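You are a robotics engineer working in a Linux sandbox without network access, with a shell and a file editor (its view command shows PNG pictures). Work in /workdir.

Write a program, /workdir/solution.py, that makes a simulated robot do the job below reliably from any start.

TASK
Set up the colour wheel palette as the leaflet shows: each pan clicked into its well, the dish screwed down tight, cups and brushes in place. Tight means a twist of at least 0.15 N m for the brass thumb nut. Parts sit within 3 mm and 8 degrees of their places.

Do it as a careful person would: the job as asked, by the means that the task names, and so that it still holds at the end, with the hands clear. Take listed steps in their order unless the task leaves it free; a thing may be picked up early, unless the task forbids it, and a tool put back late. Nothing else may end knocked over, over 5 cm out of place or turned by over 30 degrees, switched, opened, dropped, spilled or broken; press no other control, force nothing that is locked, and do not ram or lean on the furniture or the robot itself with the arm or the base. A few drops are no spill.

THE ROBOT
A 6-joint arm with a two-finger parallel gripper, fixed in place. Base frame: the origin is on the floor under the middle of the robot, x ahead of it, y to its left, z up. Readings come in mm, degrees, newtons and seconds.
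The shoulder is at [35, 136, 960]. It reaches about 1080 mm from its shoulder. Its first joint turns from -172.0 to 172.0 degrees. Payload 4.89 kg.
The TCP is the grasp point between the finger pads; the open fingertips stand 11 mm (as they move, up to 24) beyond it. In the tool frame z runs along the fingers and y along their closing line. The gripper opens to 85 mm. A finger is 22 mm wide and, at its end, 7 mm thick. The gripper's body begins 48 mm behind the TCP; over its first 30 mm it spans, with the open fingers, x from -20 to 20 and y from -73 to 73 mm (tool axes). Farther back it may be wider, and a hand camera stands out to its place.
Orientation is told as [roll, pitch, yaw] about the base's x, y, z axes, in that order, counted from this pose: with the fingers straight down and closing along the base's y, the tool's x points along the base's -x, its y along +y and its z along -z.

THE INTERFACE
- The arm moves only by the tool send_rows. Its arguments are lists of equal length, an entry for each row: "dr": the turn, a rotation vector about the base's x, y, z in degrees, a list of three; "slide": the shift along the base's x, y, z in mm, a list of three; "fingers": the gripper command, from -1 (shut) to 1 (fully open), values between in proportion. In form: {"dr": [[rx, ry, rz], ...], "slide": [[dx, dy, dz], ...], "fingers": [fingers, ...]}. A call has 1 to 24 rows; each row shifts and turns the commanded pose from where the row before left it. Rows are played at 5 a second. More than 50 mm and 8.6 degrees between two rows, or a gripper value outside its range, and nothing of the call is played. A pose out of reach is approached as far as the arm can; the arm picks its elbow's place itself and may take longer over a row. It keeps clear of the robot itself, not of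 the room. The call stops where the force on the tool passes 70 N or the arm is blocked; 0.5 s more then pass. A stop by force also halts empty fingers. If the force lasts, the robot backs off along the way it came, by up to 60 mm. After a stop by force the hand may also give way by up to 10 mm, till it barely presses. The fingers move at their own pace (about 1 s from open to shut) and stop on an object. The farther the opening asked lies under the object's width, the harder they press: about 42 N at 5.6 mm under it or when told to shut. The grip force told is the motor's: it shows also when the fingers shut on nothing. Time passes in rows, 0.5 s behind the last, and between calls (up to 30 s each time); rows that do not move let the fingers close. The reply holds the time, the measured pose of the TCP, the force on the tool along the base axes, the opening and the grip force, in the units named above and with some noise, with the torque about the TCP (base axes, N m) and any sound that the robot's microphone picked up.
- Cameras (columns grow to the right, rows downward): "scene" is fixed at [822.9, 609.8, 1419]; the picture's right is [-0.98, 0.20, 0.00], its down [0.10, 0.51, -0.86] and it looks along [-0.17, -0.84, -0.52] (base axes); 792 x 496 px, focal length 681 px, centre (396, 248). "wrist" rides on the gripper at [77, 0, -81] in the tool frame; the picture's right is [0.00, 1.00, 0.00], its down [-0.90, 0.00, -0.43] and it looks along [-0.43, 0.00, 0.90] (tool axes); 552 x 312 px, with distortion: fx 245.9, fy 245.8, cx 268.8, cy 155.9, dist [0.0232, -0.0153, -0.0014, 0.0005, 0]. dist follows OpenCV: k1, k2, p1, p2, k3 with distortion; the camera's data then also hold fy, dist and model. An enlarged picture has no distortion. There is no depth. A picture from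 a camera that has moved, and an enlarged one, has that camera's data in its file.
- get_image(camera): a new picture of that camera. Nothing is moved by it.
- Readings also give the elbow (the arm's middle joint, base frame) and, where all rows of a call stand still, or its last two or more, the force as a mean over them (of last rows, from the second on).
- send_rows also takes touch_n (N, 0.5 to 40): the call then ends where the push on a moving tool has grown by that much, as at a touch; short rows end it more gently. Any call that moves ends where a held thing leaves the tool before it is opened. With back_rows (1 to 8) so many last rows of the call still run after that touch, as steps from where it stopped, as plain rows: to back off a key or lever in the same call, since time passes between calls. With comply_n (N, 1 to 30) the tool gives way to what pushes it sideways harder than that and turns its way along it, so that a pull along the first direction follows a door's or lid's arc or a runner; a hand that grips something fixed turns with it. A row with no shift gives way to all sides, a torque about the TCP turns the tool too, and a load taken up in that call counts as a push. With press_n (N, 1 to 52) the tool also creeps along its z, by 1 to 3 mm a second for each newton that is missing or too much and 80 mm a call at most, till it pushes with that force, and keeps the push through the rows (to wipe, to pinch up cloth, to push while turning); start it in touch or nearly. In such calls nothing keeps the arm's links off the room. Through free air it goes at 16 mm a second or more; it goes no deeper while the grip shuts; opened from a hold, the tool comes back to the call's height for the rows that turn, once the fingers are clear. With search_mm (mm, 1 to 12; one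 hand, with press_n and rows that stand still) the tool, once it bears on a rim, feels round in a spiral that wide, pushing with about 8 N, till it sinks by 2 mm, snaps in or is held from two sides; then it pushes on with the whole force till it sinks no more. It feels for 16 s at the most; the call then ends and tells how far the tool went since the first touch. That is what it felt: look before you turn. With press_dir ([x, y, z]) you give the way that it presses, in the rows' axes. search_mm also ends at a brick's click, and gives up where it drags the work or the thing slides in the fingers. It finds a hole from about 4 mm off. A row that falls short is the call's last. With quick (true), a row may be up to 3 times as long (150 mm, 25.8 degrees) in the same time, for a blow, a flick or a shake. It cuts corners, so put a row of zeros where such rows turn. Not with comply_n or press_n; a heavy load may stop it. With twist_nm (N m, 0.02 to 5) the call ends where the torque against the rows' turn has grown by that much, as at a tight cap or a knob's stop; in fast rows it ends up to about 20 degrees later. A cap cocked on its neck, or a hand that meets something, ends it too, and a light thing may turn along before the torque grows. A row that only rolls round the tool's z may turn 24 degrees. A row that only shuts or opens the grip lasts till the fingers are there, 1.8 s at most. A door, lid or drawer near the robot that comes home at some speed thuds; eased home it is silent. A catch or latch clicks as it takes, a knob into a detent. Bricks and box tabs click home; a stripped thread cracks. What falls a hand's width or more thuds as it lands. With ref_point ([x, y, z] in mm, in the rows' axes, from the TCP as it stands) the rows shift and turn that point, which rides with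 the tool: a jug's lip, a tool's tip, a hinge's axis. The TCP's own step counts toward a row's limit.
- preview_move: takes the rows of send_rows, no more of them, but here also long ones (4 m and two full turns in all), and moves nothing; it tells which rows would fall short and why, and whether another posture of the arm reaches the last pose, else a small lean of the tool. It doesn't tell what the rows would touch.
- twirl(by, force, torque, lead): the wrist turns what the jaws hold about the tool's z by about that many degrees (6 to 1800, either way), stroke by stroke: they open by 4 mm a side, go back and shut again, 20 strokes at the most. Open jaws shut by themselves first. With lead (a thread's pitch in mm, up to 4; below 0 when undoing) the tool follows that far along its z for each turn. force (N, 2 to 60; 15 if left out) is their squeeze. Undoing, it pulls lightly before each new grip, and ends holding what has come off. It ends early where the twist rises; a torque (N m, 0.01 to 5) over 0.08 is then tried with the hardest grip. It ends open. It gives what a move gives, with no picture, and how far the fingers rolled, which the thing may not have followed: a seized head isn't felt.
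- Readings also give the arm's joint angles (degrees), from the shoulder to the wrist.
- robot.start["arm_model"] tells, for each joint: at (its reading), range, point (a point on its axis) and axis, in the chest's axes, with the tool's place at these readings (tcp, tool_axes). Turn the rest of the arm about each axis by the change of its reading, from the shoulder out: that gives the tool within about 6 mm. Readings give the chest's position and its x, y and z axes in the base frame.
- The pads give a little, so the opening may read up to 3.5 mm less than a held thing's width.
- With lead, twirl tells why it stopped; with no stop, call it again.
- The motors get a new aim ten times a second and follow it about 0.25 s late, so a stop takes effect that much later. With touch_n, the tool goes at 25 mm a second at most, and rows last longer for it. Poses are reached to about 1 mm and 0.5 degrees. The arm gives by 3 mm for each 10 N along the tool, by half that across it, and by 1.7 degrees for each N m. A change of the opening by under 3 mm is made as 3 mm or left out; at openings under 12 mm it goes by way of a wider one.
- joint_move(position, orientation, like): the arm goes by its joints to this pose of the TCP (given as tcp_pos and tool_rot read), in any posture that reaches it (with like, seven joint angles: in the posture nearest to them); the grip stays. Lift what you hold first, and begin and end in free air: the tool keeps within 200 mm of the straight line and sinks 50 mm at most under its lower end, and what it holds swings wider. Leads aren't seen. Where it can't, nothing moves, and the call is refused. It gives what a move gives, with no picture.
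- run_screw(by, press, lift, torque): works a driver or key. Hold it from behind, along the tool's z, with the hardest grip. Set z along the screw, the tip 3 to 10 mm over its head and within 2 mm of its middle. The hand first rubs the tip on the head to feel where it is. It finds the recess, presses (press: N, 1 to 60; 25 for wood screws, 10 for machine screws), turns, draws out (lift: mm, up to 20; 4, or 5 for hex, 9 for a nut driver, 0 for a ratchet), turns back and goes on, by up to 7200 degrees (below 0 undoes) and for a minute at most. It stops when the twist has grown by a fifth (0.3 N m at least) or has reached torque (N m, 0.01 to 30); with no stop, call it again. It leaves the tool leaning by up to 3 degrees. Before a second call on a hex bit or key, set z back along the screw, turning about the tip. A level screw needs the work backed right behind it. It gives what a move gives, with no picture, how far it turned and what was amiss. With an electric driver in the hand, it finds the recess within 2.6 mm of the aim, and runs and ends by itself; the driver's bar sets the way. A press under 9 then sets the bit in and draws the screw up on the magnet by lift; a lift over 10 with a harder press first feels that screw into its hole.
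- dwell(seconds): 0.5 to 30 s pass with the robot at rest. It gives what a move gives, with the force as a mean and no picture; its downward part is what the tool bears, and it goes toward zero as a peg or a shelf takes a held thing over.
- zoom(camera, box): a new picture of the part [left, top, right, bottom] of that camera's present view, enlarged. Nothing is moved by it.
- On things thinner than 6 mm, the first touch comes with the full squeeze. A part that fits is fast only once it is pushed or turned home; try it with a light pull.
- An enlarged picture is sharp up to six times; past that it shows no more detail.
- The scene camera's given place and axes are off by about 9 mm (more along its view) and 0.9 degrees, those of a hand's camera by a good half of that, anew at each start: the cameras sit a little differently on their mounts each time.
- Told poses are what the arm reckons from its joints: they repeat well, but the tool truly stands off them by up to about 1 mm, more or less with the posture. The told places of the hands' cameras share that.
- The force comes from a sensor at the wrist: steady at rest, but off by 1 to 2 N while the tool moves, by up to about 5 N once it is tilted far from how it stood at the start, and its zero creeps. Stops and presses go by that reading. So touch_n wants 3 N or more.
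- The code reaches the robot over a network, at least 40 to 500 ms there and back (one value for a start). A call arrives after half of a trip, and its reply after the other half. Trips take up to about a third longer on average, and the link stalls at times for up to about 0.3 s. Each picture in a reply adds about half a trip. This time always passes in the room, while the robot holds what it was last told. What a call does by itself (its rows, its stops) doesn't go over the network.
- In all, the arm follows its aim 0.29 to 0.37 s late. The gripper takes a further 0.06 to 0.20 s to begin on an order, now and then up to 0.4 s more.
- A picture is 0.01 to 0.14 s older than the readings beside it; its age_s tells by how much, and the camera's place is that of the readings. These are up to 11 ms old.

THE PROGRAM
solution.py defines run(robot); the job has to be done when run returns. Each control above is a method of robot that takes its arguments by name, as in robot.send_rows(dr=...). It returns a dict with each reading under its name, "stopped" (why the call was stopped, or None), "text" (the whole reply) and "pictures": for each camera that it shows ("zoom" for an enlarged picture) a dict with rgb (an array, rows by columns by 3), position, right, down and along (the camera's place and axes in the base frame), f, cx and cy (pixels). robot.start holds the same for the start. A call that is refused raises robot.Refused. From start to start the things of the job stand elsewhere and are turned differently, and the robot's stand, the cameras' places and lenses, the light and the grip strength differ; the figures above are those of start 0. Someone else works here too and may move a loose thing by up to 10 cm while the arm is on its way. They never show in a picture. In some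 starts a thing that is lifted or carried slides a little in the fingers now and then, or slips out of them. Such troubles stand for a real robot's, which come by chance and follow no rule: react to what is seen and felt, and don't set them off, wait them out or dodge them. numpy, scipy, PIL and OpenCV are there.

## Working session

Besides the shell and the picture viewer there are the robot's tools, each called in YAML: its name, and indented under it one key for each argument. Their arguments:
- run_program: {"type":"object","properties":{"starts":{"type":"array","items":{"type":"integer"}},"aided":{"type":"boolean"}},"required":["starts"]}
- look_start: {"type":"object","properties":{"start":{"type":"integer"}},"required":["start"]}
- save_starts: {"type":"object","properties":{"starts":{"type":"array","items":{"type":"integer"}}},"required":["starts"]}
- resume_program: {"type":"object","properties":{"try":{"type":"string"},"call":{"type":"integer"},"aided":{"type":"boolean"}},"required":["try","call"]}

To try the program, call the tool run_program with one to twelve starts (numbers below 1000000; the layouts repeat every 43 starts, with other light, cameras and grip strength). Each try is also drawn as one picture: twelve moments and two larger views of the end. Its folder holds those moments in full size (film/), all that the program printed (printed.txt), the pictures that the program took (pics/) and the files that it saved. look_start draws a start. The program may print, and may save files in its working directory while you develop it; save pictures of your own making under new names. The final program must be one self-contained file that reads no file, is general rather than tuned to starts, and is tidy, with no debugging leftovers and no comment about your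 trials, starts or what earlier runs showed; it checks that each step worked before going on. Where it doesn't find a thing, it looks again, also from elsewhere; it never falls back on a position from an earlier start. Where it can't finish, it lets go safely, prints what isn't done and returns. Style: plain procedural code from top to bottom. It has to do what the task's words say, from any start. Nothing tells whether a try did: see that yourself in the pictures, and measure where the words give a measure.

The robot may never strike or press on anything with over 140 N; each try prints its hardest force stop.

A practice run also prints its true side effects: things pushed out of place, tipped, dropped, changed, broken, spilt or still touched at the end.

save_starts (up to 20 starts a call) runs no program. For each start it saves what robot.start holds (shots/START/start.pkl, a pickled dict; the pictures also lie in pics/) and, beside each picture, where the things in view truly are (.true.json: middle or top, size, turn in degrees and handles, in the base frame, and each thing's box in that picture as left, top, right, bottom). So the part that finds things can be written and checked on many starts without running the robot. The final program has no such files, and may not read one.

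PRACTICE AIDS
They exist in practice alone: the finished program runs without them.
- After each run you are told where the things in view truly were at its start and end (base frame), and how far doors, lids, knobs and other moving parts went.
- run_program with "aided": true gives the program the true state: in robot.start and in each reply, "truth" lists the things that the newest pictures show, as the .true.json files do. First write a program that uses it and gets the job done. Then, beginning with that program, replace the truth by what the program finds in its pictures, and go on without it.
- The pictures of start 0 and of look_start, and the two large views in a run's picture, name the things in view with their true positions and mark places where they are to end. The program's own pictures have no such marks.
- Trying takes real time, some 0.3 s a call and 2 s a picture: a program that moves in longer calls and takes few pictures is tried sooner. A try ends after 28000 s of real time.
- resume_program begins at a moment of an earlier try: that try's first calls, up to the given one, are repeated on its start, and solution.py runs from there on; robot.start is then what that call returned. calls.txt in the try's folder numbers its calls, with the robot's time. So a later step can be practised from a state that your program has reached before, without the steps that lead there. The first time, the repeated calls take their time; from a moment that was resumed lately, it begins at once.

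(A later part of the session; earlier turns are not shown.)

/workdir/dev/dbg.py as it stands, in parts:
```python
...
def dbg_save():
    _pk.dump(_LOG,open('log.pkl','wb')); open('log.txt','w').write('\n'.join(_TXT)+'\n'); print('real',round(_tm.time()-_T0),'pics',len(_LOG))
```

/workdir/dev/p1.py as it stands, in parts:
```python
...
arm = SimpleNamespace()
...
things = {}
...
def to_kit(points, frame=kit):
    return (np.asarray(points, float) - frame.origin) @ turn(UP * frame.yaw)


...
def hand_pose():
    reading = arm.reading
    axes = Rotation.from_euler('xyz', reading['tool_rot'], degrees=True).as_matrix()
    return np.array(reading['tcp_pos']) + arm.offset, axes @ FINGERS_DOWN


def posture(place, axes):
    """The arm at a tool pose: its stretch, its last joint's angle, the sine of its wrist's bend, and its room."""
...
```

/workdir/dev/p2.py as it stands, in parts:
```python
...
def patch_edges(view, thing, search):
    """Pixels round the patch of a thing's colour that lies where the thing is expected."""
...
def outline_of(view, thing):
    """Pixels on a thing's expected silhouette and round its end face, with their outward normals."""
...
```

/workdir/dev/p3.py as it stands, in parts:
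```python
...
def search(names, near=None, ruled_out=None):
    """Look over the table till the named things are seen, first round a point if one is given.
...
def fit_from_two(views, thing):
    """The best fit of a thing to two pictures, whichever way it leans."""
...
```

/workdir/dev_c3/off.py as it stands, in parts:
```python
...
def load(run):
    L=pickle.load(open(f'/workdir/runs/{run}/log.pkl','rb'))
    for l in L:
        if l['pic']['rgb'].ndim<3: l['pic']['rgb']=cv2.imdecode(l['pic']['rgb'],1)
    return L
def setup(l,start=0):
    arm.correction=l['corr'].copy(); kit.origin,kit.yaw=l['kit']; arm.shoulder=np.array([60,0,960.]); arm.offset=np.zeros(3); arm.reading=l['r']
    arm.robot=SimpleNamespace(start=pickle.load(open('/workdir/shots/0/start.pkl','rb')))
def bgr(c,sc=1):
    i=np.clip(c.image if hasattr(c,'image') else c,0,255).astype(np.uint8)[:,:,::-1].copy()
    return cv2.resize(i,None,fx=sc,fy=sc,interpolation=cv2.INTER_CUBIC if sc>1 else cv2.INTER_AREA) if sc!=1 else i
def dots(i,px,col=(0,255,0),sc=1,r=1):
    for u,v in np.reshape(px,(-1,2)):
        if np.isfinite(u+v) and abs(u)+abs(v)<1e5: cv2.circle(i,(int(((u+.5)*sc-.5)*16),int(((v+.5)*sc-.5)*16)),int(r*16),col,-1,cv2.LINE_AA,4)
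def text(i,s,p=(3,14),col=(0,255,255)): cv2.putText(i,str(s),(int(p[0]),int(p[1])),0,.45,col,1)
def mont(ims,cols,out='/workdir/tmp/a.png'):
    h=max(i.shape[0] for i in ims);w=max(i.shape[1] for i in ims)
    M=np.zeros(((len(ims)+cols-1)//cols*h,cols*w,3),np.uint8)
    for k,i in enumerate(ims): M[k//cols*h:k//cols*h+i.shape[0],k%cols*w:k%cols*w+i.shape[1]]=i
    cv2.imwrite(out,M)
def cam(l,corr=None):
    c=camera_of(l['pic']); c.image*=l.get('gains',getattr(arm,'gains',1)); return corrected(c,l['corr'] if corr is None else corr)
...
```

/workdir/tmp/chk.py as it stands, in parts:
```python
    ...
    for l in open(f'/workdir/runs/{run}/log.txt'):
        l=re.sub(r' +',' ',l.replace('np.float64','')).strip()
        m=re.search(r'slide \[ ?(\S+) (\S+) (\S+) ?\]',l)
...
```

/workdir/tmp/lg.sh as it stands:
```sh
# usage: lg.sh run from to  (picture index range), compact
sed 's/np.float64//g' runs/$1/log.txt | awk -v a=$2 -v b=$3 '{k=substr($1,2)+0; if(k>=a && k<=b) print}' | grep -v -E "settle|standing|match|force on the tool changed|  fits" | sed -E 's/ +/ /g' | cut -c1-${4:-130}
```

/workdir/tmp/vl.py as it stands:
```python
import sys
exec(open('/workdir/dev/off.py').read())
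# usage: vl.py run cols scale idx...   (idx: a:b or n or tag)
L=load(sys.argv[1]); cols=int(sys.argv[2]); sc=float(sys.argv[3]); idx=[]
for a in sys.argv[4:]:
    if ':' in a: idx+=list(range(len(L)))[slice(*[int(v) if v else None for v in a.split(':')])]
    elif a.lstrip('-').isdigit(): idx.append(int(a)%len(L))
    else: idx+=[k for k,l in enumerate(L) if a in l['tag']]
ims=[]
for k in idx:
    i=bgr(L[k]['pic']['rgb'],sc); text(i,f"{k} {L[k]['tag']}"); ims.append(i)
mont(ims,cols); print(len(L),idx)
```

run_program:
  starts: [12,3,7,9]

```text
start 12: the program ran to its end; ended at 1610 s after 1190 calls; force stops 0; side effects: none; picture: runs/019_start12/film.png
truly, at the start (base frame, mm): palette block middle [732.0, -251.0, 774.0], turned -135.0 degrees; mixing dish middle [640.0, -514.0, 759.0], turned -42.0 degrees; water cup middle [541.0, -336.0, 771.0], turned -135.0 degrees; water cup middle [598.0, -392.0, 771.0], turned -135.0 degrees; short red brush middle [471.0, -462.0, 767.0], turned -135.0 degrees; short blue brush middle [522.0, -406.0, 766.0], turned -135.0 degrees; short green brush middle [493.0, -431.0, 764.0], turned -135.0 degrees; round yellow pan middle [690.0, -21.0, 748.0], turned 86.0 degrees; round orange pan middle [741.0, 14.0, 748.0], turned -151.0 degrees; round red pan middle [1071.0, -98.0, 757.0], turned -11.0 degrees; round pink pan middle [1002.0, -173.0, 757.0], turned -131.0 degrees; round purple pan middle [974.0, -219.0, 757.0], turned -42.0 degrees; round blue pan middle [1014.0, -20.0, 757.0], turned 118.0 degrees; round teal pan middle [854.0, -103.0, 757.0], turned -135.0 degrees; round green pan middle [924.0, 70.0, 757.0], turned -68.0 degrees; round beige pan middle [974.0, 14.0, 757.0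], turned 99.0 degrees
truly, at the end (base frame, mm): palette block middle [732.0, -252.0, 774.0], turned -135.0 degrees; mixing dish middle [761.0, -224.0, 787.0], turned -43.0 degrees; water cup middle [614.0, -276.0, 793.0], turned -85.0 degrees; water cup middle [658.0, -320.0, 793.0], turned -125.0 degrees; short red brush middle [817.0, -422.0, 745.0], turned -45.0 degrees; short blue brush middle [678.0, -362.0, 781.0], turned -44.0 degrees; short green brush middle [590.0, -422.0, 752.0], turned -131.0 degrees; round yellow pan middle [814.0, -277.0, 780.0], turned 97.0 degrees; round orange pan middle [780.0, -297.0, 780.0], turned -96.0 degrees; round red pan middle [741.0, -297.0, 780.0], turned 68.0 degrees; round pink pan middle [706.0, -277.0, 780.0], turned -142.0 degrees; round purple pan middle [686.0, -243.0, 780.0], turned -11.0 degrees; round blue pan middle [686.0, -204.0, 780.0], turned 82.0 degrees; round teal pan middle [706.0, -170.0, 780.0], turned -165.0 degrees; round green pan middle [740.0, -150.0, 780.0], turned -118.0 degrees; round beige pan middle [779.0, -150.0, 780.0], turned 166.0 degrees
The red brush is not in place: it is not to be found.
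The blue brush is not in place: the hand has no way to it.
The green brush is not in place: there is no clear way.
real 1716 pics 581

 SUMMARY done 16 ['red brush', 'blue brush', 'green brush'] troubles ['64 yellow pan: it is not in the fingers', '86 orange pan: it is not in the fingers', '111 red pan: it is not in the fingers', '130 pink pan: it is not in the fingers', '150 purple pan: it is not in the fingers', '209 blue pan: it is not in the fingers', '272 dish: it is not in the fingers', '324 nut: it is not in the fingers', '351 rear cup: it is not in the fingers', '366 front cup: it is not in the fingers', '376 front cup: it has moved', '380 front cup: it is not in the fingers', '384 front cup: it is not in the fingers', '408 red brush: it is not in the fingers', '410 red brush: there is no clear way', '420 blue brush: it is not in the fingers', '436 blue brush: the hand has no way to it', '440 green brush: it is not in the fingers', '447 green brush: there is no clear way', '465 red brush: it is not in the fingers', '524 red brush: it is not to be found', '527 blue brush: the hand has no way to it', '577 green brush: there is no clear way', '577 green brush: there is no clear way', '577 green brush: there is no clear way', '577 green brush: there is no clear way', '577 green brush: there is no clear way', '577 green brush: there is no clear way', '577 green brush: there is no clear way', '577 green brush: there is no clear way', '577 green brush: there is no clear way']

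start 3: the program ran to its end; ended at 1873 s after 1302 calls; force stops 0; side effects: none; picture: runs/019_start3/film.png
truly, at the start (base frame, mm): palette block middle [661.0, -322.0, 774.0], turned -135.0 degrees; mixing dish middle [560.0, -638.0, 759.0], turned -41.0 degrees; water cup middle [470.0, -407.0, 771.0], turned -135.0 degrees; water cup middle [521.0, -469.0, 771.0], turned -179.0 degrees; short red brush middle [400.0, -533.0, 767.0], turned -135.0 degrees; short blue brush middle [451.0, -477.0, 766.0], turned -135.0 degrees; short green brush middle [422.0, -502.0, 764.0], turned -135.0 degrees; round yellow pan middle [603.0, -115.0, 748.0], turned 84.0 degrees; round orange pan middle [609.0, 19.0, 748.0], turned 136.0 degrees; round red pan middle [981.0, -242.0, 754.0], turned -155.0 degrees; round pink pan middle [1009.0, -186.0, 757.0], turned -78.0 degrees; round purple pan middle [861.0, -320.0, 757.0], turned -117.0 degrees; round blue pan middle [675.0, -14.0, 748.0], turned 148.0 degrees; round teal pan middle [853.0, -247.0, 757.0], turned 18.0 degrees; round green pan middle [940.0, -112.0, 757.0], turned 139.0 degrees; round beige pan middle [898.0, -58.0, 757.0], turned -112.0 degrees
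truly, at the end (base frame, mm): palette block middle [658.0, -323.0, 774.0], turned -135.0 degrees; mixing dish middle [686.0, -295.0, 787.0], turned -49.0 degrees; water cup middle [540.0, -346.0, 793.0], turned -127.0 degrees; water cup middle [584.0, -390.0, 793.0], turned -178.0 degrees; short red brush middle [523.0, -497.0, 754.0], turned -138.0 degrees; short blue brush middle [676.0, -518.0, 753.0], turned 103.0 degrees; short green brush middle [626.0, -510.0, 752.0], turned 91.0 degrees; round yellow pan middle [740.0, -349.0, 780.0], turned 140.0 degrees; round orange pan middle [706.0, -368.0, 780.0], turned 104.0 degrees; round red pan middle [666.0, -368.0, 780.0], turned 168.0 degrees; round pink pan middle [632.0, -348.0, 780.0], turned -88.0 degrees; round purple pan middle [613.0, -314.0, 780.0], turned -94.0 degrees; round blue pan middle [613.0, -275.0, 780.0], turned 148.0 degrees; round teal pan middle [633.0, -241.0, 780.0], turned -30.0 degrees; round green pan middle [667.0, -221.0, 780.0], turned 109.0 degrees; round beige pan middle [707.0, -222.0, 780.0], turned -92.0 degrees
The red brush is not in place: there is no clear way.
The blue brush is not in place: there is no clear way.
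The green brush is not in place: the hand has no way to it.
real 1953 pics 688

 SUMMARY done 16 ['red brush', 'blue brush', 'green brush'] troubles ['64 yellow pan: it is not in the fingers', '212 yellow pan: it is not to be found', '221 orange pan: it is not in the fingers', '267 red pan: it is not in the fingers', '287 pink pan: it is not in the fingers', '328 purple pan: it is not in the fingers', '349 teal pan: it has moved', '481 dish: it is not in the fingers', '510 nut: it is not in the fingers', '535 rear cup: it is not in the fingers', '564 front cup: it is not in the fingers', '583 red brush: it is not in the fingers', '585 red brush: there is no clear way', '595 blue brush: it is not in the fingers', '605 blue brush: there is no clear way', '608 blue brush: there is no clear way', '611 blue brush: there is no clear way', '614 blue brush: there is no clear way', '617 blue brush: there is no clear way', '620 blue brush: there is no clear way', '623 blue brush: there is no clear way', '626 blue brush: there is no clear way', '636 green brush: it is not in the fingers', '638 green brush: there is no clear way', '648 red brush: there is no clear way', '651 blue brush: there is no clear way', '654 blue brush: there is no clear way', '657 blue brush: there is no clear way', '660 blue brush: there is no clear way', '663 blue brush: there is no clear way', '666 blue brush: there is no clear way', '669 blue brush: there is no clear way', '672 blue brush: there is no clear way', '675 blue brush: there is no clear way', '684 green brush: the hand has no way to it']

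start 7: the program ran to its end; ended at 1432 s after 951 calls; force stops 0; side effects: none; picture: runs/019_start7/film.png
truly, at the start (base frame, mm): palette block middle [595.0, 240.0, 774.0], turned -90.0 degrees; mixing dish middle [762.0, -127.0, 758.0], turned -67.0 degrees; water cup middle [520.0, 45.0, 771.0], turned -90.0 degrees; water cup middle [647.0, 51.0, 771.0], turned 135.0 degrees; short red brush middle [560.0, -94.0, 767.0], turned -90.0 degrees; short blue brush middle [557.0, -18.0, 766.0], turned -90.0 degrees; short green brush middle [554.0, -56.0, 764.0], turned -90.0 degrees; round yellow pan middle [364.0, 254.0, 748.0], turned 145.0 degrees; round orange pan middle [443.0, 276.0, 748.0], turned -89.0 degrees; round red pan middle [660.0, 567.0, 757.0], turned 24.0 degrees; round pink pan middle [653.0, 480.0, 757.0], turned 40.0 degrees; round purple pan middle [747.0, 422.0, 757.0], turned 129.0 degrees; round blue pan middle [582.0, 508.0, 757.0], turned -74.0 degrees; round teal pan middle [737.0, 234.0, 757.0], turned -22.0 degrees; round green pan middle [414.0, 390.0, 748.0], turned 125.0 degrees; round beige pan middle [455.0, 564.0, 754.0], turned -62.0 degrees
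truly, at the end (base frame, mm): palette block middle [591.0, 236.0, 774.0], turned -89.0 degrees; mixing dish middle [591.0, 276.0, 787.0], turned -56.0 degrees; water cup middle [527.0, 135.0, 793.0], turned -117.0 degrees; water cup middle [589.0, 135.0, 793.0], turned 124.0 degrees; short red brush middle [662.0, 168.0, 854.0], turned -35.0 degrees; short blue brush middle [663.0, 142.0, 851.0], turned 76.0 degrees; short green brush middle [565.0, -18.0, 766.0], turned 63.0 degrees; round yellow pan middle [667.0, 277.0, 780.0], turned 146.0 degrees; round orange pan middle [657.0, 239.0, 780.0], turned -167.0 degrees; round red pan middle [630.0, 210.0, 780.0], turned -7.0 degrees; round pink pan middle [592.0, 200.0, 780.0], turned 23.0 degrees; round purple pan middle [554.0, 209.0, 780.0], turned 125.0 degrees; round blue pan middle [525.0, 237.0, 780.0], turned -103.0 degrees; round teal pan middle [515.0, 275.0, 780.0], turned -21.0 degrees; round green pan middle [524.0, 313.0, 780.0], turned -174.0 degrees; round beige pan middle [552.0, 341.0, 780.0], turned -140.0 degrees
The green brush is not in place: there is no clear way.
real 1569 pics 431

 SUMMARY done 18 ['green brush'] troubles ['64 yellow pan: it is not in the fingers', '103 orange pan: it is not in the fingers', '130 red pan: it is not in the fingers', '152 pink pan: it is not in the fingers', '168 purple pan: it is not in the fingers', '229 black pan: it is not in the fingers', '251 dish: it is not in the fingers', '275 nut: it is not in the fingers', '320 rear cup: it is not in the fingers', '330 rear cup: it is not in the fingers', '334 rear cup: it is not in the fingers', '357 front cup: it is not in the fingers', '367 red brush: it is not in the fingers', '369 red brush: there is no clear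 way', '387 blue brush: the hand has no room to put it down', '405 green brush: it is not in the fingers', '407 green brush: there is no clear way', '421 green brush: there is no clear way']

start 9: the program ran to its end; ended at 1860 s after 1199 calls; force stops 0; side effects: none; picture: runs/019_start9/film.png
truly, at the start (base frame, mm): palette block middle [767.0, -286.0, 774.0], turned -135.0 degrees; mixing dish middle [609.0, -629.0, 759.0], turned -29.0 degrees; water cup middle [576.0, -371.0, 771.0], turned -135.0 degrees; water cup middle [626.0, -438.0, 771.0], turned 26.0 degrees; short red brush middle [506.0, -497.0, 767.0], turned -135.0 degrees; short blue brush middle [558.0, -442.0, 766.0], turned -135.0 degrees; short green brush middle [529.0, -466.0, 764.0], turned -135.0 degrees; round yellow pan middle [952.0, -93.0, 757.0], turned -98.0 degrees; round orange pan middle [934.0, -40.0, 757.0], turned -40.0 degrees; round red pan middle [1112.0, -92.0, 753.0], turned -38.0 degrees; round pink pan middle [1058.0, -173.0, 757.0], turned 88.0 degrees; round purple pan middle [906.0, -363.0, 757.0], turned 45.0 degrees; round blue pan middle [848.0, -95.0, 757.0], turned -31.0 degrees; round teal pan middle [997.0, -242.0, 757.0], turned -104.0 degrees; round green pan middle [1005.0, -8.0, 757.0], turned 94.0 degrees; round beige pan middle [1043.0, -46.0, 757.0], turned 66.0 degrees
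truly, at the end (base frame, mm): palette block middle [760.0, -288.0, 774.0], turned -134.0 degrees; mixing dish middle [788.0, -258.0, 787.0], turned -57.0 degrees; water cup middle [643.0, -312.0, 793.0], turned -135.0 degrees; water cup middle [687.0, -356.0, 793.0], turned 29.0 degrees; short red brush middle [762.0, -385.0, 854.0], turned -168.0 degrees; short blue brush middle [645.0, -427.0, 770.0], turned -148.0 degrees; short green brush middle [670.0, -413.0, 776.0], turned -86.0 degrees; round yellow pan middle [842.0, -312.0, 780.0], turned -97.0 degrees; round orange pan middle [808.0, -332.0, 780.0], turned -48.0 degrees; round red pan middle [769.0, -333.0, 780.0], turned 30.0 degrees; round pink pan middle [735.0, -313.0, 780.0], turned 78.0 degrees; round purple pan middle [715.0, -279.0, 780.0], turned -136.0 degrees; round blue pan middle [714.0, -240.0, 780.0], turned -50.0 degrees; round teal pan middle [734.0, -206.0, 780.0], turned -88.0 degrees; round green pan middle [768.0, -186.0, 780.0], turned 134.0 degrees; round beige pan middle [807.0, -186.0, 780.0], turned 71.0 degrees
debug abort
real 1895 pics 511

 SUMMARY done 16 ['rear cup', 'blue brush', 'green brush'] troubles ['64 yellow pan: it is not in the fingers', '85 orange pan: it has moved', '88 orange pan: it is not in the fingers', '140 red pan: it is not in the fingers', '166 pink pan: it is not in the fingers', '193 purple pan: it is not in the fingers', '282 dish: it is not in the fingers', '299 nut: it is not in the fingers', '334 rear cup: it is not in the fingers', '349 front cup: it is not in the fingers', '367 red brush: it is not in the fingers', '369 red brush: there is no clear way', '379 blue brush: the fingers met something', '383 blue brush: the fingers met something',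 '387 blue brush: the fingers met something', '391 blue brush: the fingers met something', '395 blue brush: the fingers met something', '399 blue brush: the fingers met something', '403 blue brush: the fingers met something', '407 blue brush: the fingers met something', '411 blue brush: the fingers met something', '415 green brush: the fingers met something', '419 green brush: the fingers met something', '423 green brush: the fingers met something', '427 green brush: the fingers met something', '431 green brush: the fingers met something', '435 green brush: the fingers met something', '439 green brush: the fingers met something', '443 green brush: the fingers met something', '447 green brush: the fingers met something', '464 red brush: the hand has no room to put it down', '482 blue brush: it is not in the fingers', '489 blue brush: there is no clear way', '499 green brush: it is not in the fingers', '511 green brush: there is no clear way', '511 rear cup: there is no clear way', '511 rear cup: there is no clear way', '511 rear cup: there is no clear way', '511 rear cup: there is no clear way', '511 rear cup: there is no clear way']
```

```bash
cd /workdir && cat > dev/main.py <<'E'
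_run = run
def run(robot):
    import traceback, itertools
    try: _run(robot)
    except Exception as e: print('debug abort') if 'debug abort' in str(e) else traceback.print_exc(file=__import__('sys').stdout)
    g=[list(v) for _,v in itertools.groupby(_TR,key=lambda s:s.split(' ',1)[1])]
    dbg_save(); print('SUMMARY done', len(done), '; '.join(v[0].replace('it is not in the fingers','lost')+(f' x{len(v)}' if len(v)>1 else '') for v in g))
E
for r in 12 3; do echo == $r; grep -n "" runs/019_start$r/log.txt | sed -n '/inspect red brush/,$p' | sed -E 's/^[0-9]+://; s/np.float64//g; s/ +/ /g' | grep -v -E "settle|standing|match|fits|   end| end \[|LOST" | cut -c1-120 | uniq | head -48; done
```

```text
== 12
[407 1335] inspect red brush [334. -13.1 766. ] tilt 90 sup 0.82
[407 1335] pick red brush lean 60 tilt 30 at [334. -36. 780.] stretch 645 roll -11
[408 1340] still [ 0.5 0. -0. ] 0.78
[408 1347] DROP red brush [122. 57. 917.]
[408 1351] TROUBLE red brush it is not in the fingers
[410 1355] not there red brush
[410 1355] travel room -2.9
[410 1355] TROUBLE red brush there is no clear way
[413 1364] two [0.86]
[413 1364] inspect blue brush [257.6 -12.7 765.4] tilt 90 sup 0.86
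[419 1367] block [ 731.63 -252.17 0. -134.84 4.45 7.76 -1.84 0.07 -0.31 -0.03] inl 113 114
[419 1367] pick blue brush lean 70 tilt 20 at [258. -38. 781.] stretch 598 roll -7
[420 1371] still [-0.1 -0.2 0. ] 0.88
[420 1381] DROP blue brush [129. 51. 894.]
[420 1386] TROUBLE blue brush it is not in the fingers
[422 1390] not there blue brush
[427 1396] note blue brush [ 96. 38. 761.] 0.0 None
[427 1396] note red brush [ 85. 172. 761.] 0.0 None
[430 1406] two [0.73]
[430 1406] inspect blue brush [ 90.5 39.6 780.5] tilt 90 sup 0.73
[436 1408] block [ 731.57 -252.29 0. -134.85 4.45 7.76 -1.84 0.07 -0.31 -0.03] inl 111 112
[436 1408] TROUBLE blue brush the hand has no way to it
[439 1418] two [0.84]
[439 1418] inspect green brush [295.4 -12.8 763.4] tilt 90 sup 0.84
[439 1418] pick green brush lean 70 tilt 20 at [295. -38. 779.] stretch 597 roll -10
[440 1422] still [-0.4 -0.5 0. ] 0.92
[440 1430] DROP green brush [223. 28. 871.]
[440 1435] TROUBLE green brush it is not in the fingers
[442 1439] not there green brush
[442 1439] travel room 0.2
[447 1443] travel room -2.4
[447 1443] TROUBLE green brush there is no clear way
[450 1452] two [0.22]
[450 1452] not there red brush
[455 1458] note red brush [ 85. 175. 761.] 0.0 None
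[458 1466] two [0.22]
[458 1466] inspect red brush [ 85.3 175.4 758.1] tilt 90 sup 0.22
[464 1472] block [ 731.92 -252.25 0. -134.82 4.45 7.76 -1.84 0.07 -0.31 -0.03] inl 112 112
[464 1472] pick red brush lean 80 tilt 10 at [ 59. 175. 780.] stretch 743 roll 95
[465 1477] still [-1.5 1.8 -0. ] 0.19
[465 1481] TROUBLE red brush it is not in the fingers
[468 1490] two [0.0]
[468 1490] not there red brush
[473 1492] note red brush [ 85. 175. 761.] 0.0 None
[476 1497] two [0.0]
[476 1497] not there red brush
[476 1497] travel room 9.8
[481 1499] note red brush [ 86. 175. 761.] 0.0 None
== 3
[582 1570] inspect red brush [333.5 -11.5 765.8] tilt 90 sup 0.75
[582 1570] pick red brush lean 60 tilt 30 at [334. -34. 780.] stretch 655 roll -18
[583 1575] still [ 0.7 0.1 -0. ] 0.76
[583 1582] DROP red brush [216. 33. 878.]
[583 1585] travel room 9.6
[583 1587] TROUBLE red brush it is not in the fingers
[585 1592] not there red brush
[585 1592] travel room -8.0
[585 1592] TROUBLE red brush there is no clear way
[588 1600] two [0.72]
[588 1600] inspect blue brush [256.9 -11.5 765.3] tilt 90 sup 0.72
[594 1604] block [ 658.51 -324.11 0. -135.32 -3.6 -0.65 6.68 -0.24 0.48 0.28] inl 111 113
[594 1604] pick blue brush lean 60 tilt 30 at [257. -34. 779.] stretch 646 roll -13
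[595 1609] still [ 0. -0.4 -0. ] 0.86
[595 1618] DROP blue brush [115. 61. 905.]
[595 1620] travel room 10.0
[595 1622] TROUBLE blue brush it is not in the fingers
[597 1626] not there blue brush
[597 1626] travel room 9.6
[602 1632] note blue brush [101. 161. 761.] 0.0 None
[605 1642] two [0.67]
[605 1642] inspect blue brush [102.3 163.9 754.1] tilt 89 sup 0.67
[605 1642] travel room -11.2
[605 1642] TROUBLE blue brush there is no clear way
[608 1651] two [0.67]
[608 1651] inspect blue brush [102.5 164. 753.8] tilt 90 sup 0.67
[608 1651] travel room -11.2
[608 1651] TROUBLE blue brush there is no clear way
[611 1659] two [0.67]
[611 1659] inspect blue brush [102.5 164. 753.9] tilt 89 sup 0.67
[611 1659] travel room -11.0
[611 1659] TROUBLE blue brush there is no clear way
[614 1668] two [0.66]
[614 1668] inspect blue brush [102.4 164.1 753.8] tilt 90 sup 0.66
[614 1668] travel room -11.1
[614 1668] TROUBLE blue brush there is no clear way
[617 1676] two [0.67]
[617 1676] inspect blue brush [102.1 164.2 753.9] tilt 89 sup 0.67
[617 1676] travel room -11.4
[617 1676] TROUBLE blue brush there is no clear way
[620 1684] two [0.66]
[620 1684] inspect blue brush [102.6 164.1 754. ] tilt 89 sup 0.66
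[620 1684] travel room -11.2
[620 1684] TROUBLE blue brush there is no clear way
[623 1693] two [0.65]
[623 1693] inspect blue brush [102.5 164.2 754. ] tilt 89 sup 0.65
[623 1693] travel room -11.1
[623 1693] TROUBLE blue brush there is no clear way
```

```bash
cd /workdir && cat > tmp/v6.py <<'E'
exec(open('/workdir/dev/off.py').read())
ims=[]
for run,ks in (('12',(426,428,435,456,575)),('3',(601,603,682,681)),('7',(406,)),('9',(376,377,378,412,413,414))):
    L=load('019_start'+run)
    for k in ks:
        i=bgr(L[k]['pic']['rgb'],.6); text(i,f"s{run} {k} {L[k]['tag'][:22]}"); ims.append(i)
mont(ims,4)
E
python3 tmp/v6.py; for r in 7 9; do echo == $r; cat runs/019_start$r/log.txt | sed -n '/inspect red brush/,$p' | sed -E 's/np.float64//g; s/ +/ /g' | grep -v -E "settle|standing|match|fits|   end| end \[|LOST|two|block" | cut -c1-120 | uniq | head -42; done
```

```text
== 7
[366 1232] inspect red brush [331.6 -14.7 766.4] tilt 90 sup 0.75
[366 1232] pick red brush lean 60 tilt 30 at [331. -37. 781.] stretch 530 roll -19
[367 1237] still [ 0.1 0.2 -0. ] 0.69
[367 1244] DROP red brush [266. 13. 853.]
[367 1250] TROUBLE red brush it is not in the fingers
[369 1254] not there red brush
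[369 1254] travel room -6.2
[369 1254] TROUBLE red brush there is no clear way
[372 1262] not there blue brush
[377 1266] note red brush [280. 34. 761.] 0.0 None
[377 1266] note blue brush [256. -13. 761.] 0.0 None
[380 1274] inspect blue brush [255.9 -14. 765.3] tilt 90 sup 0.86
[386 1278] pick blue brush lean 80 tilt 31 at [245. -41. 784.] stretch 433 roll 2
[387 1283] still [-0.1 0.1 -0.1] 0.88
[387 1289] TROUBLE blue brush the hand has no room to put it down
[387 1289] aside blue brush [253. -40. 787.] tilt 10
[387 1294] STOP stopped in row 10: the force on the tool changed by as much as was ask [555.4, -18.5, 787.9]
[390 1302] inspect blue brush [256. -11.8 765.6] tilt 90 sup 0.86
[396 1306] pick blue brush lean 80 tilt 31 at [245. -39. 785.] stretch 436 roll 3
[397 1311] still [-0.1 0.2 -0.1] 0.86
[398 1324] slide [ 0.1 -0.7 0. ] 0.0 0.0
[398 1329] STOP stopped in row 16: the force on the tool changed by as much as was ask [667.2, 121.4, 849.9]
[398 1329] lower blue brush [ 0.2 0.4 -0.3] False [-2.5, -2.1, 0.8]
[401 1337] inspect blue brush [ 92.7 70.1 874.6] tilt 0 sup 0.44
[401 1337] DONE blue brush 1.1
[404 1345] inspect green brush [293.6 -14.3 764.2] tilt 87 sup 0.52
[404 1345] pick green brush lean 80 tilt 31 at [304. -42. 782.] stretch 457 roll -41
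[405 1350] still [-0.1 0.7 0.4] 0.49
[405 1357] DROP green brush [270. 1. 837.]
[405 1363] TROUBLE green brush it is not in the fingers
[407 1368] not there green brush
[407 1368] travel room -3.5
[407 1368] TROUBLE green brush there is no clear way
[410 1376] inspect red brush [282.6 31.2 764.5] tilt 104 sup 0.73
[416 1380] pick red brush lean 60 tilt 44 at [281. 19. 782.] stretch 642 roll -5
[417 1385] still [ 0.2 -0.7 -0.1] 0.54
[417 1391] travel room 9.4
[418 1399] slide [ 0.6 -3.5 1.8] 0.0 0.0
[418 1404] STOP stopped in row 16: the force on the tool changed by as much as was ask [659.2, 185.9, 859.8]
[418 1404] lower red brush [-0.2 0.3 0.3] False [2.5, 0.4, -0.6]
[421 1411] inspect red brush [ 67.9 69.3 875.1] tilt 0 sup 0.59
[421 1411] DONE red brush 1.2
== 9
[366 1407] inspect red brush [332.9 -12.6 766.4] tilt 90 sup 0.82
[366 1407] pick red brush lean 60 tilt 30 at [333. -35. 780.] stretch 692 roll -11
[367 1412] still [-0.1 -0.2 -0. ] 0.78
[367 1419] DROP red brush [281. 9. 845.]
[367 1426] TROUBLE red brush it is not in the fingers
[369 1430] not there red brush
[369 1430] travel room -4.9
[369 1430] TROUBLE red brush there is no clear way
[372 1439] inspect blue brush [256.7 -11. 758.1] tilt 95 sup 0.29
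[378 1443] pick blue brush lean 80 tilt 15 at [257. -38. 776.] stretch 621 roll -8
[379 1448] still [-1. 0.8 -0.2] 0.92
[379 1449] STOP stopped in row 3: the force on the tool changed by as much as was aske [560.0, -448.6, 803.2]
[379 1449] TROUBLE blue brush the fingers met something
[382 1457] inspect blue brush [256.7 -11.8 759.7] tilt 94 sup 0.39
[382 1457] pick blue brush lean 80 tilt 14 at [257. -39. 777.] stretch 614 roll -8
[383 1462] still [-0.5 0.1 -0.1] 0.91
[383 1463] STOP stopped in row 3: the force on the tool changed by as much as was aske [558.5, -446.4, 803.1]
[383 1463] TROUBLE blue brush the fingers met something
[386 1472] inspect blue brush [256.9 -11.8 760.1] tilt 94 sup 0.42
[386 1472] pick blue brush lean 70 tilt 24 at [257. -36. 777.] stretch 663 roll -7
[387 1476] still [ 0. -0.4 0. ] 0.89
[387 1478] STOP stopped in row 3: the force on the tool changed by as much as was aske [562.6, -452.2, 803.6]
[387 1478] TROUBLE blue brush the fingers met something
[390 1486] inspect blue brush [256.7 -12.2 765.6] tilt 90 sup 0.91
[390 1486] pick blue brush lean 60 tilt 30 at [257. -35. 780.] stretch 692 roll -6
[391 1491] still [-0.2 -0.3 -0. ] 0.89
[391 1492] STOP stopped in row 3: the force on the tool changed by as much as was aske [565.1, -455.8, 803.2]
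[391 1492] TROUBLE blue brush the fingers met something
[394 1500] inspect blue brush [256.7 -12.5 766.4] tilt 86 sup 0.42
[394 1500] pick blue brush lean 60 tilt 26 at [257. -36. 779.] stretch 672 roll -7
[395 1504] still [-0. -0.3 -0. ] 0.88
[395 1506] STOP stopped in row 3: the force on the tool changed by as much as was aske [563.4, -452.7, 803.5]
[395 1506] TROUBLE blue brush the fingers met something
[398 1513] inspect blue brush [256.5 -12.5 766.3] tilt 86 sup 0.42
[398 1513] pick blue brush lean 60 tilt 26 at [256. -36. 779.] stretch 674 roll -7
[399 1517] still [-0.1 -0.7 -0. ] 0.89
[399 1519] STOP stopped in row 4: the force on the tool changed by as much as was aske [564.7, -452.3, 803.5]
[399 1519] TROUBLE blue brush the fingers met something
[402 1527] inspect blue brush [256.7 -12.5 766.8] tilt 86 sup 0.41
[402 1527] pick blue brush lean 60 tilt 26 at [257. -36. 779.] stretch 674 roll -7
[403 1531] still [-0.4 -0.1 0. ] 0.86
[403 1532] STOP stopped in row 3: the force on the tool changed by as much as was aske [563.4, -452.5, 803.5]
```

View /workdir/tmp/a.png

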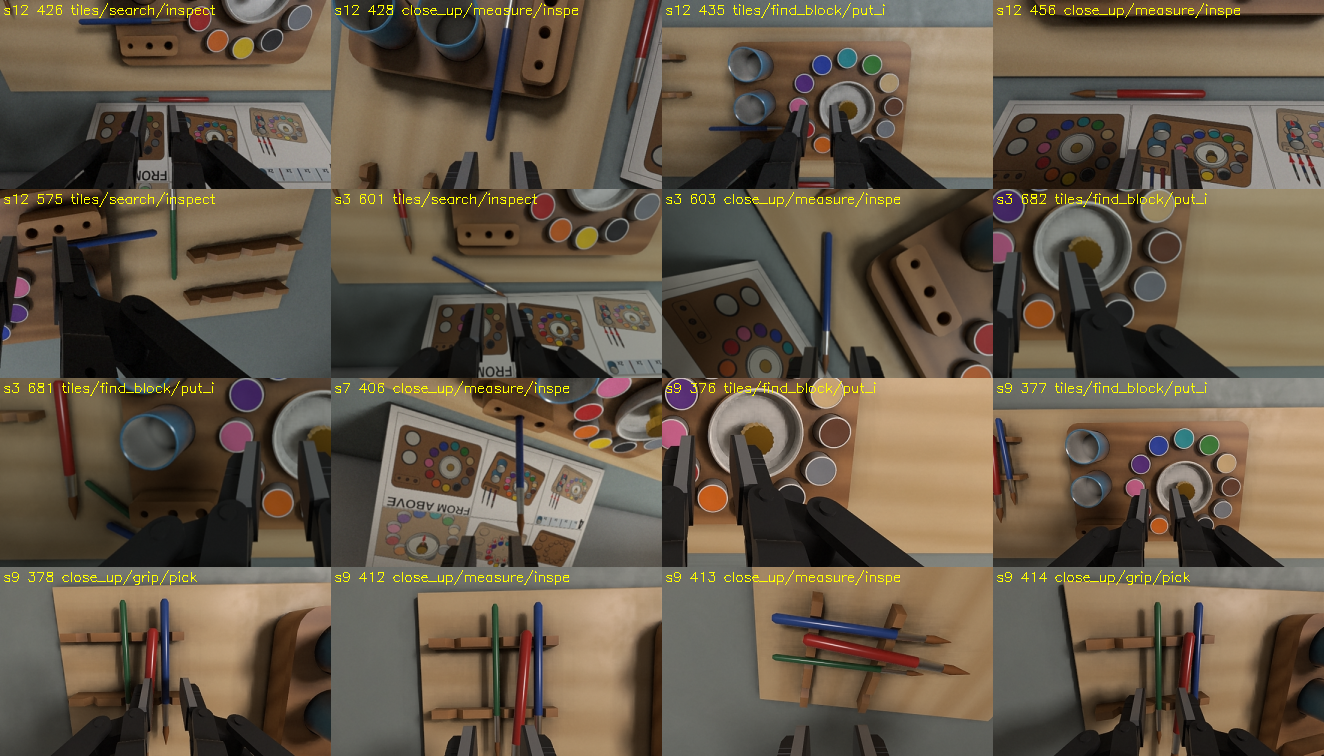

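```bash
cd /workdir && ls runs | tr '\n' ' '; echo; for r in $(ls runs | grep -E "^0(0[6-9]|1[0-6])"); do f=runs/$r/log.txt; [ -f $f ] || continue; sed -E 's/np.float64//g; s/ +/ /g' $f | awk -v r=$r '/ pick /{p=$0} /LOST/{if(p!=q){print r, "|", p, "|", $0; q=p; w=1}} /inspect/{if(w){print "      ->", $0; w=0}}' | sed -E 's/stretch [0-9]+ roll -?[0-9]+//' | cut -c1-150; done; python3 - <<'E'
import glob,re,collections
c=collections.Counter(); n=collections.Counter()
for f in sorted(glob.glob('/workdir/runs/01[0-6]*/log.txt')):
    name=None
    for l in open(f):
        m=re.search(r'pick (.*) lean',l)
        if m: name=m.group(1).split()[-1]; n[name]+=1; first=True
        m=re.search(r'slide \[(.*?)\]',l)
        if m and first:
            first=False
            v=[float(x) for x in m.group(1).split()]
            if sum(x*x for x in v)**.5>(3 if name=='dish' else 2): c[name]+=1
print(n,c)
E
```

```text
002_start1 004_start0 005_start7 006_start7 007_start7 008_start0 008_start7 008_start9 009_start7 010_start7 011_start12 011_start14 011_start15 011_start2 011_start22 011_start23 011_start24 011_start25 011_start29 011_start4 012_start7 013_start7 014_start14 014_start2 015_start14 015_start15 015_start2 015_start23 016_start12 016_start14 016_start19 016_start23 016_start25 016_start27 017_start12 018_start12 019_start12 019_start3 019_start7 019_start9 
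012_start7 | [99 366] pick orange pan lean 0 tilt 0 at [-200. -1. 781.] [582. -71. 1.] | [106 448] LOST orange pan 0.0
      -> [109 456] inspect orange pan [ -6.8 64.4 787.4] tilt 0 sup 1.0
012_start7 | [119 527] pick orange pan lean 0 tilt 0 at [ -7. 68. 802.] [544. -78. 1.] | [121 548] LOST orange pan 0.0
      -> [123 553] inspect orange pan [ -2.8 64.7 788. ] tilt 0 sup 1.0
015_start15 | [176 756] pick rear cup lean 0 tilt 0 at [218. -9. 796.]  | [177 768] LOST rear cup 42.2
      -> [191 790] inspect rear cup [191.6 -5.1 794. ] tilt 0 sup 0.99
015_start23 | [163 494] pick dish lean 0 tilt 0 at [-302. 1. 784.]  | [164 503] LOST dish 0.0
      -> [166 507] inspect dish [-263.1 0.4 769. ] tilt 0 sup 0.94
015_start23 | [186 752] pick front cup lean 0 tilt 0 at [195. -75. 796.]  | [187 760] LOST front cup 41.3
      -> [189 764] inspect front cup [195.1 -76.6 794. ] tilt 0 sup 0.98
015_start23 | [189 764] pick front cup lean 0 tilt 0 at [195. -77. 796.]  | [190 772] LOST front cup 41.6
      -> [192 776] inspect front cup [193.2 -79.4 794. ] tilt 0 sup 0.98
016_start27 | [145 299] pick pink pan lean 0 tilt 0 at [ -80. -180. 772.]  | [146 310] LOST pink pan 0.0
      -> [148 316] inspect pink pan [ 19.7 -24.3 794. ] tilt 0 sup 1.0
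Counter({'pan': 223, 'brush': 66, 'cup': 26, 'nut': 22, 'dish': 16}) Counter({'brush': 7, 'pan': 3, 'nut': 1})
```

```bash
cd /workdir && cat > tmp/v7.py <<'E'
exec(open('/workdir/dev/off.py').read())
def st(l):
    setup(l); vars(station).update(l['station']); arm.shoulder=l['shoulder']; things.clear(); things.update(l['things']); arm.load=None; arm.offset=l['offset']
ims=[]
for run,k,name in (('12',456,'red brush'),('12',466,'red brush'),('12',474,'red brush'),('9',370,'blue brush'),('9',392,'blue brush'),('7',402,'green brush')):
    L=load('019_start'+run); st(L[k]); vs=[cam(L[k]),cam(L[k+1])]; t=fit_from_two(vs,things[name]); print(run,k,to_kit(things[name].top),to_kit(t.top),t.axis)
    for j,v in enumerate(vs):
        i=bgr(v,.6); dots(i,outline_of(v,t)[0][::2],(0,255,0),.6,.5); dots(i,patch_edges(v,things[name],8.),(0,255,255),.6,.5); text(i,f"s{run} {k+j}"); ims.append(i)
mont(ims,4)
L=load('019_start3'); st(L[604]); p,a=hand_pose(); print(to_kit(p),a[:,2],vars(posture(p,a)))
E
python3 tmp/v7.py
```

```text
  two [np.float64(0.22)]
12 456 [ 85.285 175.31  761.   ] [ 85.324 175.436 758.073] [-0.712 -0.702  0.001]
  two [0.0]
12 466 [ 82.57  179.461 761.   ] [ 85.704 180.251 759.737] [-0.711 -0.703 -0.   ]
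  two [0.0]
12 474 [ 85.451 175.334 761.   ] [ 86.482 177.119 758.338] [-0.704 -0.71  -0.009]
  two [np.float64(0.29)]
9 370 [256.297 -12.033 761.   ] [256.694 -10.985 758.08 ] [ 0.707 -0.702 -0.086]
  two [np.float64(0.42)]
9 392 [256.717 -12.236 765.625] [256.731 -12.496 766.392] [ 0.706 -0.704  0.074]
  two [np.float64(0.52)]
7 402 [294.816 -13.665 761.   ] [293.619 -14.306 764.209] [0.999 0.006 0.045]
[166.573 164.197 889.951] [-0.027  0.341 -0.94 ] {'stretch': np.float64(795.8482263842121), 'roll': np.float64(-151.83534959631226), 'bend': np.float64(0.9853076756626852), 'room': np.float64(47.88274400805781)}
```

View /workdir/tmp/a.png

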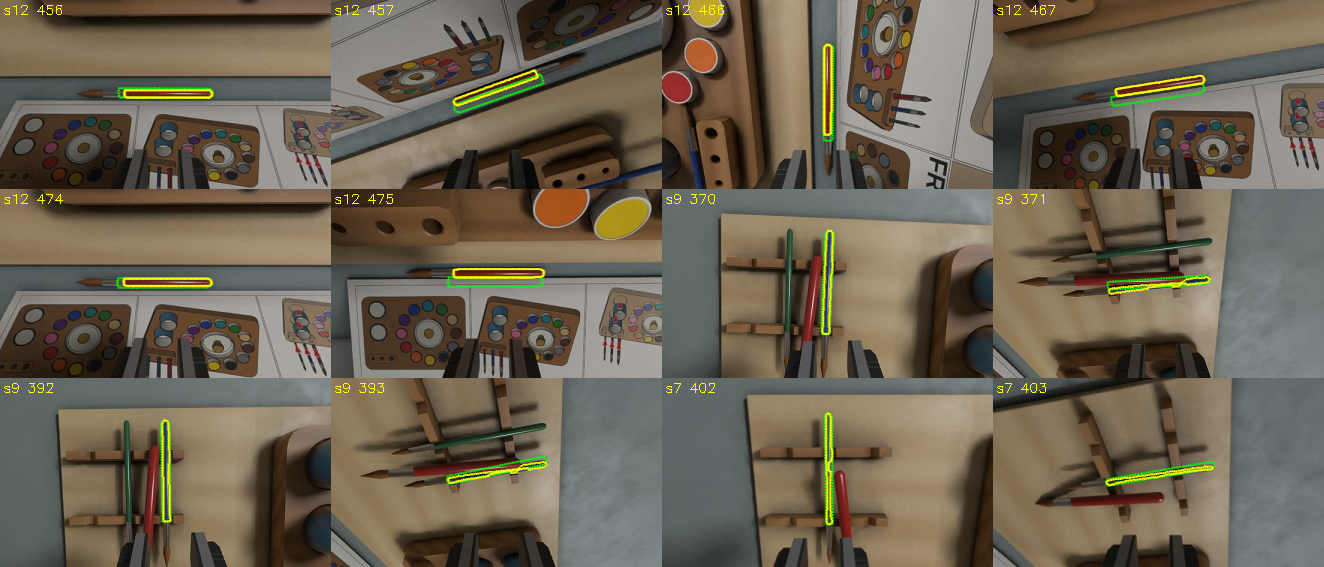

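```bash
cd /workdir && f(){ sh tmp/lg.sh 019_start$1 $2 $3 125 | grep -v -E "LOST|block|heard|STOP|press|lower|slide|toppled\? \[\]" | sed -E 's/stretch [0-9]+ roll -?[0-9]+//; s/two \[.*/two../' | uniq; echo; }; f 12 364 392; f 7 320 340; f 3 62 100 | head -24; f 3 420 445 | head
```

```text
[365 1193] inspect front cup [194.8 -74.7 794. ] tilt 0 sup 0.97
[365 1193] pick front cup lean 0 tilt 0 at [195. -75. 796.] 
[366 1195] still [-0. 0.1 -0. ] 0.97
[366 1202] DROP front cup [127. -70. 855.]
[366 1206] TROUBLE front cup it is not in the fingers
[369 1216] two..
[369 1216] inspect front cup [102.7 -75.8 875. ] tilt 9 sup 0.4
[375 1219] pick front cup lean 0 tilt 9 at [103. -76. 877.] 
[376 1223] still [ 0.9 2.1 -0.7] 0.39
[376 1223] TROUBLE front cup it has moved
[379 1227] two..
[379 1227] inspect front cup [ 94.9 -80.5 875.9] tilt 4 sup 0.42
[379 1227] pick front cup lean 0 tilt 4 at [ 95. -81. 878.] 
[380 1230] still [-1. 1. -0.2] 0.25
[380 1234] TROUBLE front cup it is not in the fingers
[383 1242] two..
[383 1242] inspect front cup [ 88.1 -75.7 871. ] tilt 14 sup 0.39
[383 1242] pick front cup lean 0 tilt 14 at [ 88. -75. 873.] 
[384 1246] still [ 0.6 -0.8 0.3] 0.41
[384 1249] TROUBLE front cup it is not in the fingers
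[387 1260] two..
[387 1260] not there front cup
[392 1265] toppled? [array([187., -68., 749.]), array([187., -69., 749.])]

[320 1066] still [-0.1 -0.2 -0. ] 0.95
[320 1073] DROP rear cup [143. 24. 855.]
[320 1078] TROUBLE rear cup it is not in the fingers
[323 1088] two..
[323 1088] inspect rear cup [105.2 -14.1 862.1] tilt 11 sup 0.41
[329 1092] pick rear cup lean 0 tilt 11 at [104. -14. 864.] 
[330 1096] still [ 1.3 -0.1 0.8] 0.4
[330 1101] TROUBLE rear cup it is not in the fingers
[333 1110] two..
[333 1110] inspect rear cup [ 94.4 -24.4 897.8] tilt 3 sup 0.45
[333 1110] pick rear cup lean 0 tilt 3 at [ 94. -24. 899.] 
[334 1113] still [-0.5 -0.6 -0.3] 0.29
[334 1117] TROUBLE rear cup it is not in the fingers
[337 1125] two..
[337 1125] not there rear cup

[63 66] inspect yellow pan [-105.7 -187. 757. ] tilt 0 sup 1.0
[63 66] pick yellow pan lean 0 tilt 0 at [-106. -187. 772.] 
[64 68] still [ 0.1 0.1 -0. ] 0.91
[64 75] DROP yellow pan [ -85. -104. 827.]
[64 80] TROUBLE yellow pan it is not in the fingers
[66 85] not there yellow pan
[71 87] toppled? [array([225., 270., 743.]), array([225., 270., 743.])]
[74 100] two..
[74 100] not there yellow pan
[84 111] toppled? [array([-142., 44., 780.]), array([-125., -344., 743.]), array([-125., -345., 743.])]
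[87 118] two..
[87 118] not there yellow pan
[97 131] toppled? [array([-124., -344., 743.]), array([-126., -346., 743.])]
[100 140] two..
[100 140] not there yellow pan

[425 973] toppled? [array([214., 262., 743.]), array([214., 263., 743.])]
[428 987] two..
[428 987] not there yellow pan
```

```bash
cd /workdir && cat > tmp/v6.py <<'E'
exec(open('/workdir/dev/off.py').read())
ims=[]
for run,ks in (('12',(373,374,375,378,379,382)),('7',(327,328,329,332,333)),('3',(65,70,72,73,74))):
    L=load('019_start'+run)
    for k in ks:
        i=bgr(L[k]['pic']['rgb'],.6); text(i,f"s{run} {k} {L[k]['tag'][:22]}"); ims.append(i)
mont(ims,4)
E
python3 tmp/v6.py
```

```text
(no output)
```

View /workdir/tmp/a.png

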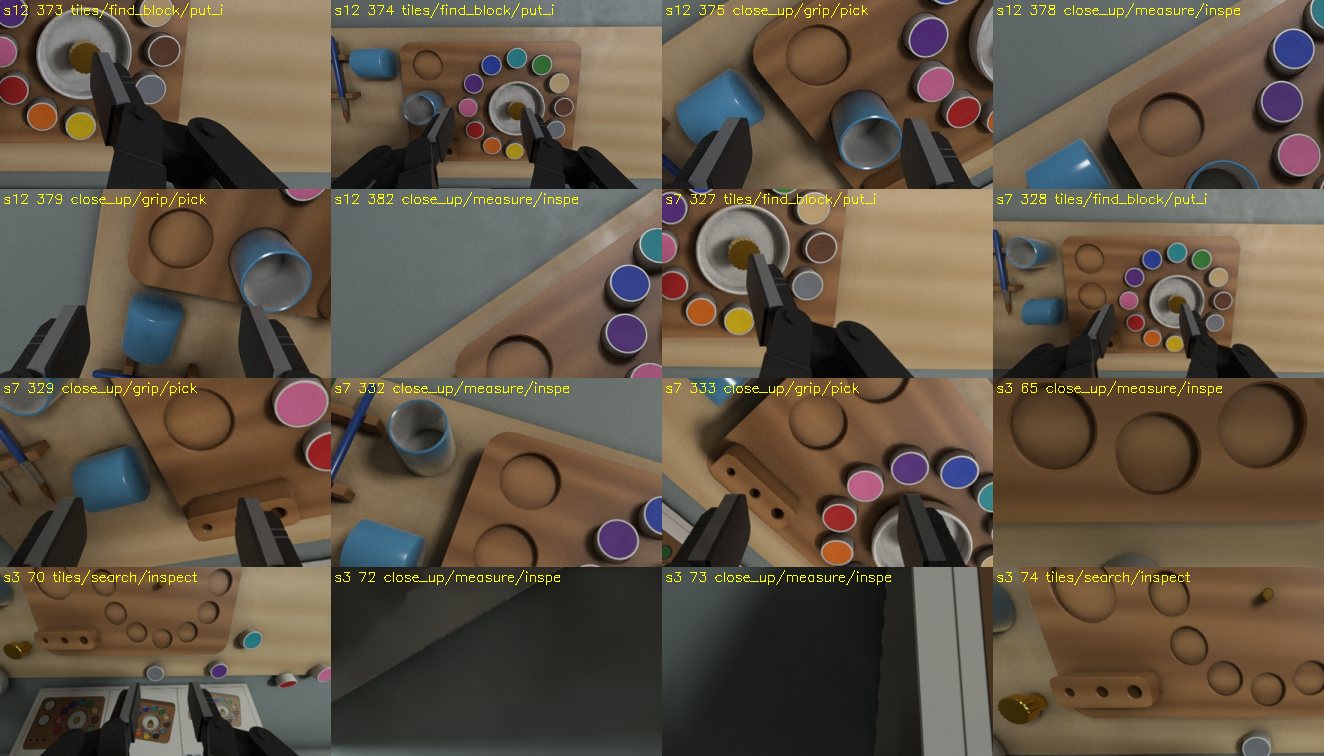

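```bash
cd /workdir && python3 tmp/vl.py 019_start3 4 0.6 83 85 86 96 98 99 436 437; grep -n "yellow" runs/019_start3/log.txt | tail -12 | sed -E 's/np.float64//g' | cut -c1-120; sh tmp/lg.sh 019_start3 86 100 200 | grep two
```

```text
688 [83, 85, 86, 96, 98, 99, 436, 437]
72:[212 311] TROUBLE yellow pan it is not to be found
335:[410 959] not there yellow pan
340:[428 987] not there yellow pan
347:[457 1024]   ends 0.52 [-0.4  0.3 -0.4] yellow pan
348:[457 1024] inspect yellow pan [ -75.2 -119.8  763.9] tilt 94 sup 0.89
349:[457 1024] pick yellow pan lean -50 tilt 44 at [ -75. -129.  778.] stretch 361 roll 13
351:[459 1036] aside yellow pan [ -90. -171.  765.] tilt 50
354:[461 1046] inspect yellow pan [ -77.6 -181.8  757. ] tilt 0 sup 1.0
355:[461 1046] pick yellow pan lean 0 tilt 0 at [ -78. -182.  772.] stretch 434 roll -28
362:[463 1062]   lower yellow pan [-0.4 -0.6  4. ] False [0.5, -0.6, -0.2]
367:[465 1074] inspect yellow pan [-37.1  74.4 788. ] tilt 0 sup 1.0
370:[471 1079] DONE yellow pan 0.5
[87 118] two [0.0, 0.0, 0.0, 0.14, 0.0, 0.12, 0.1, 0.0, 0.13, 0.0, 0.11, 0.0, 0.15, 0.0, 0.0, 0.0, 0.0, 0.0, 0.0, 0.0]
[100 140] two [0.0, 0.0, 0.0, 0.0, 0.0, 0.0, 0.0, 0.0, 0.0, 0.0, 0.0, 0.0, 0.0, 0.0, 0.0, 0.0, 0.0, 0.0, 0.0, 0.0]
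```

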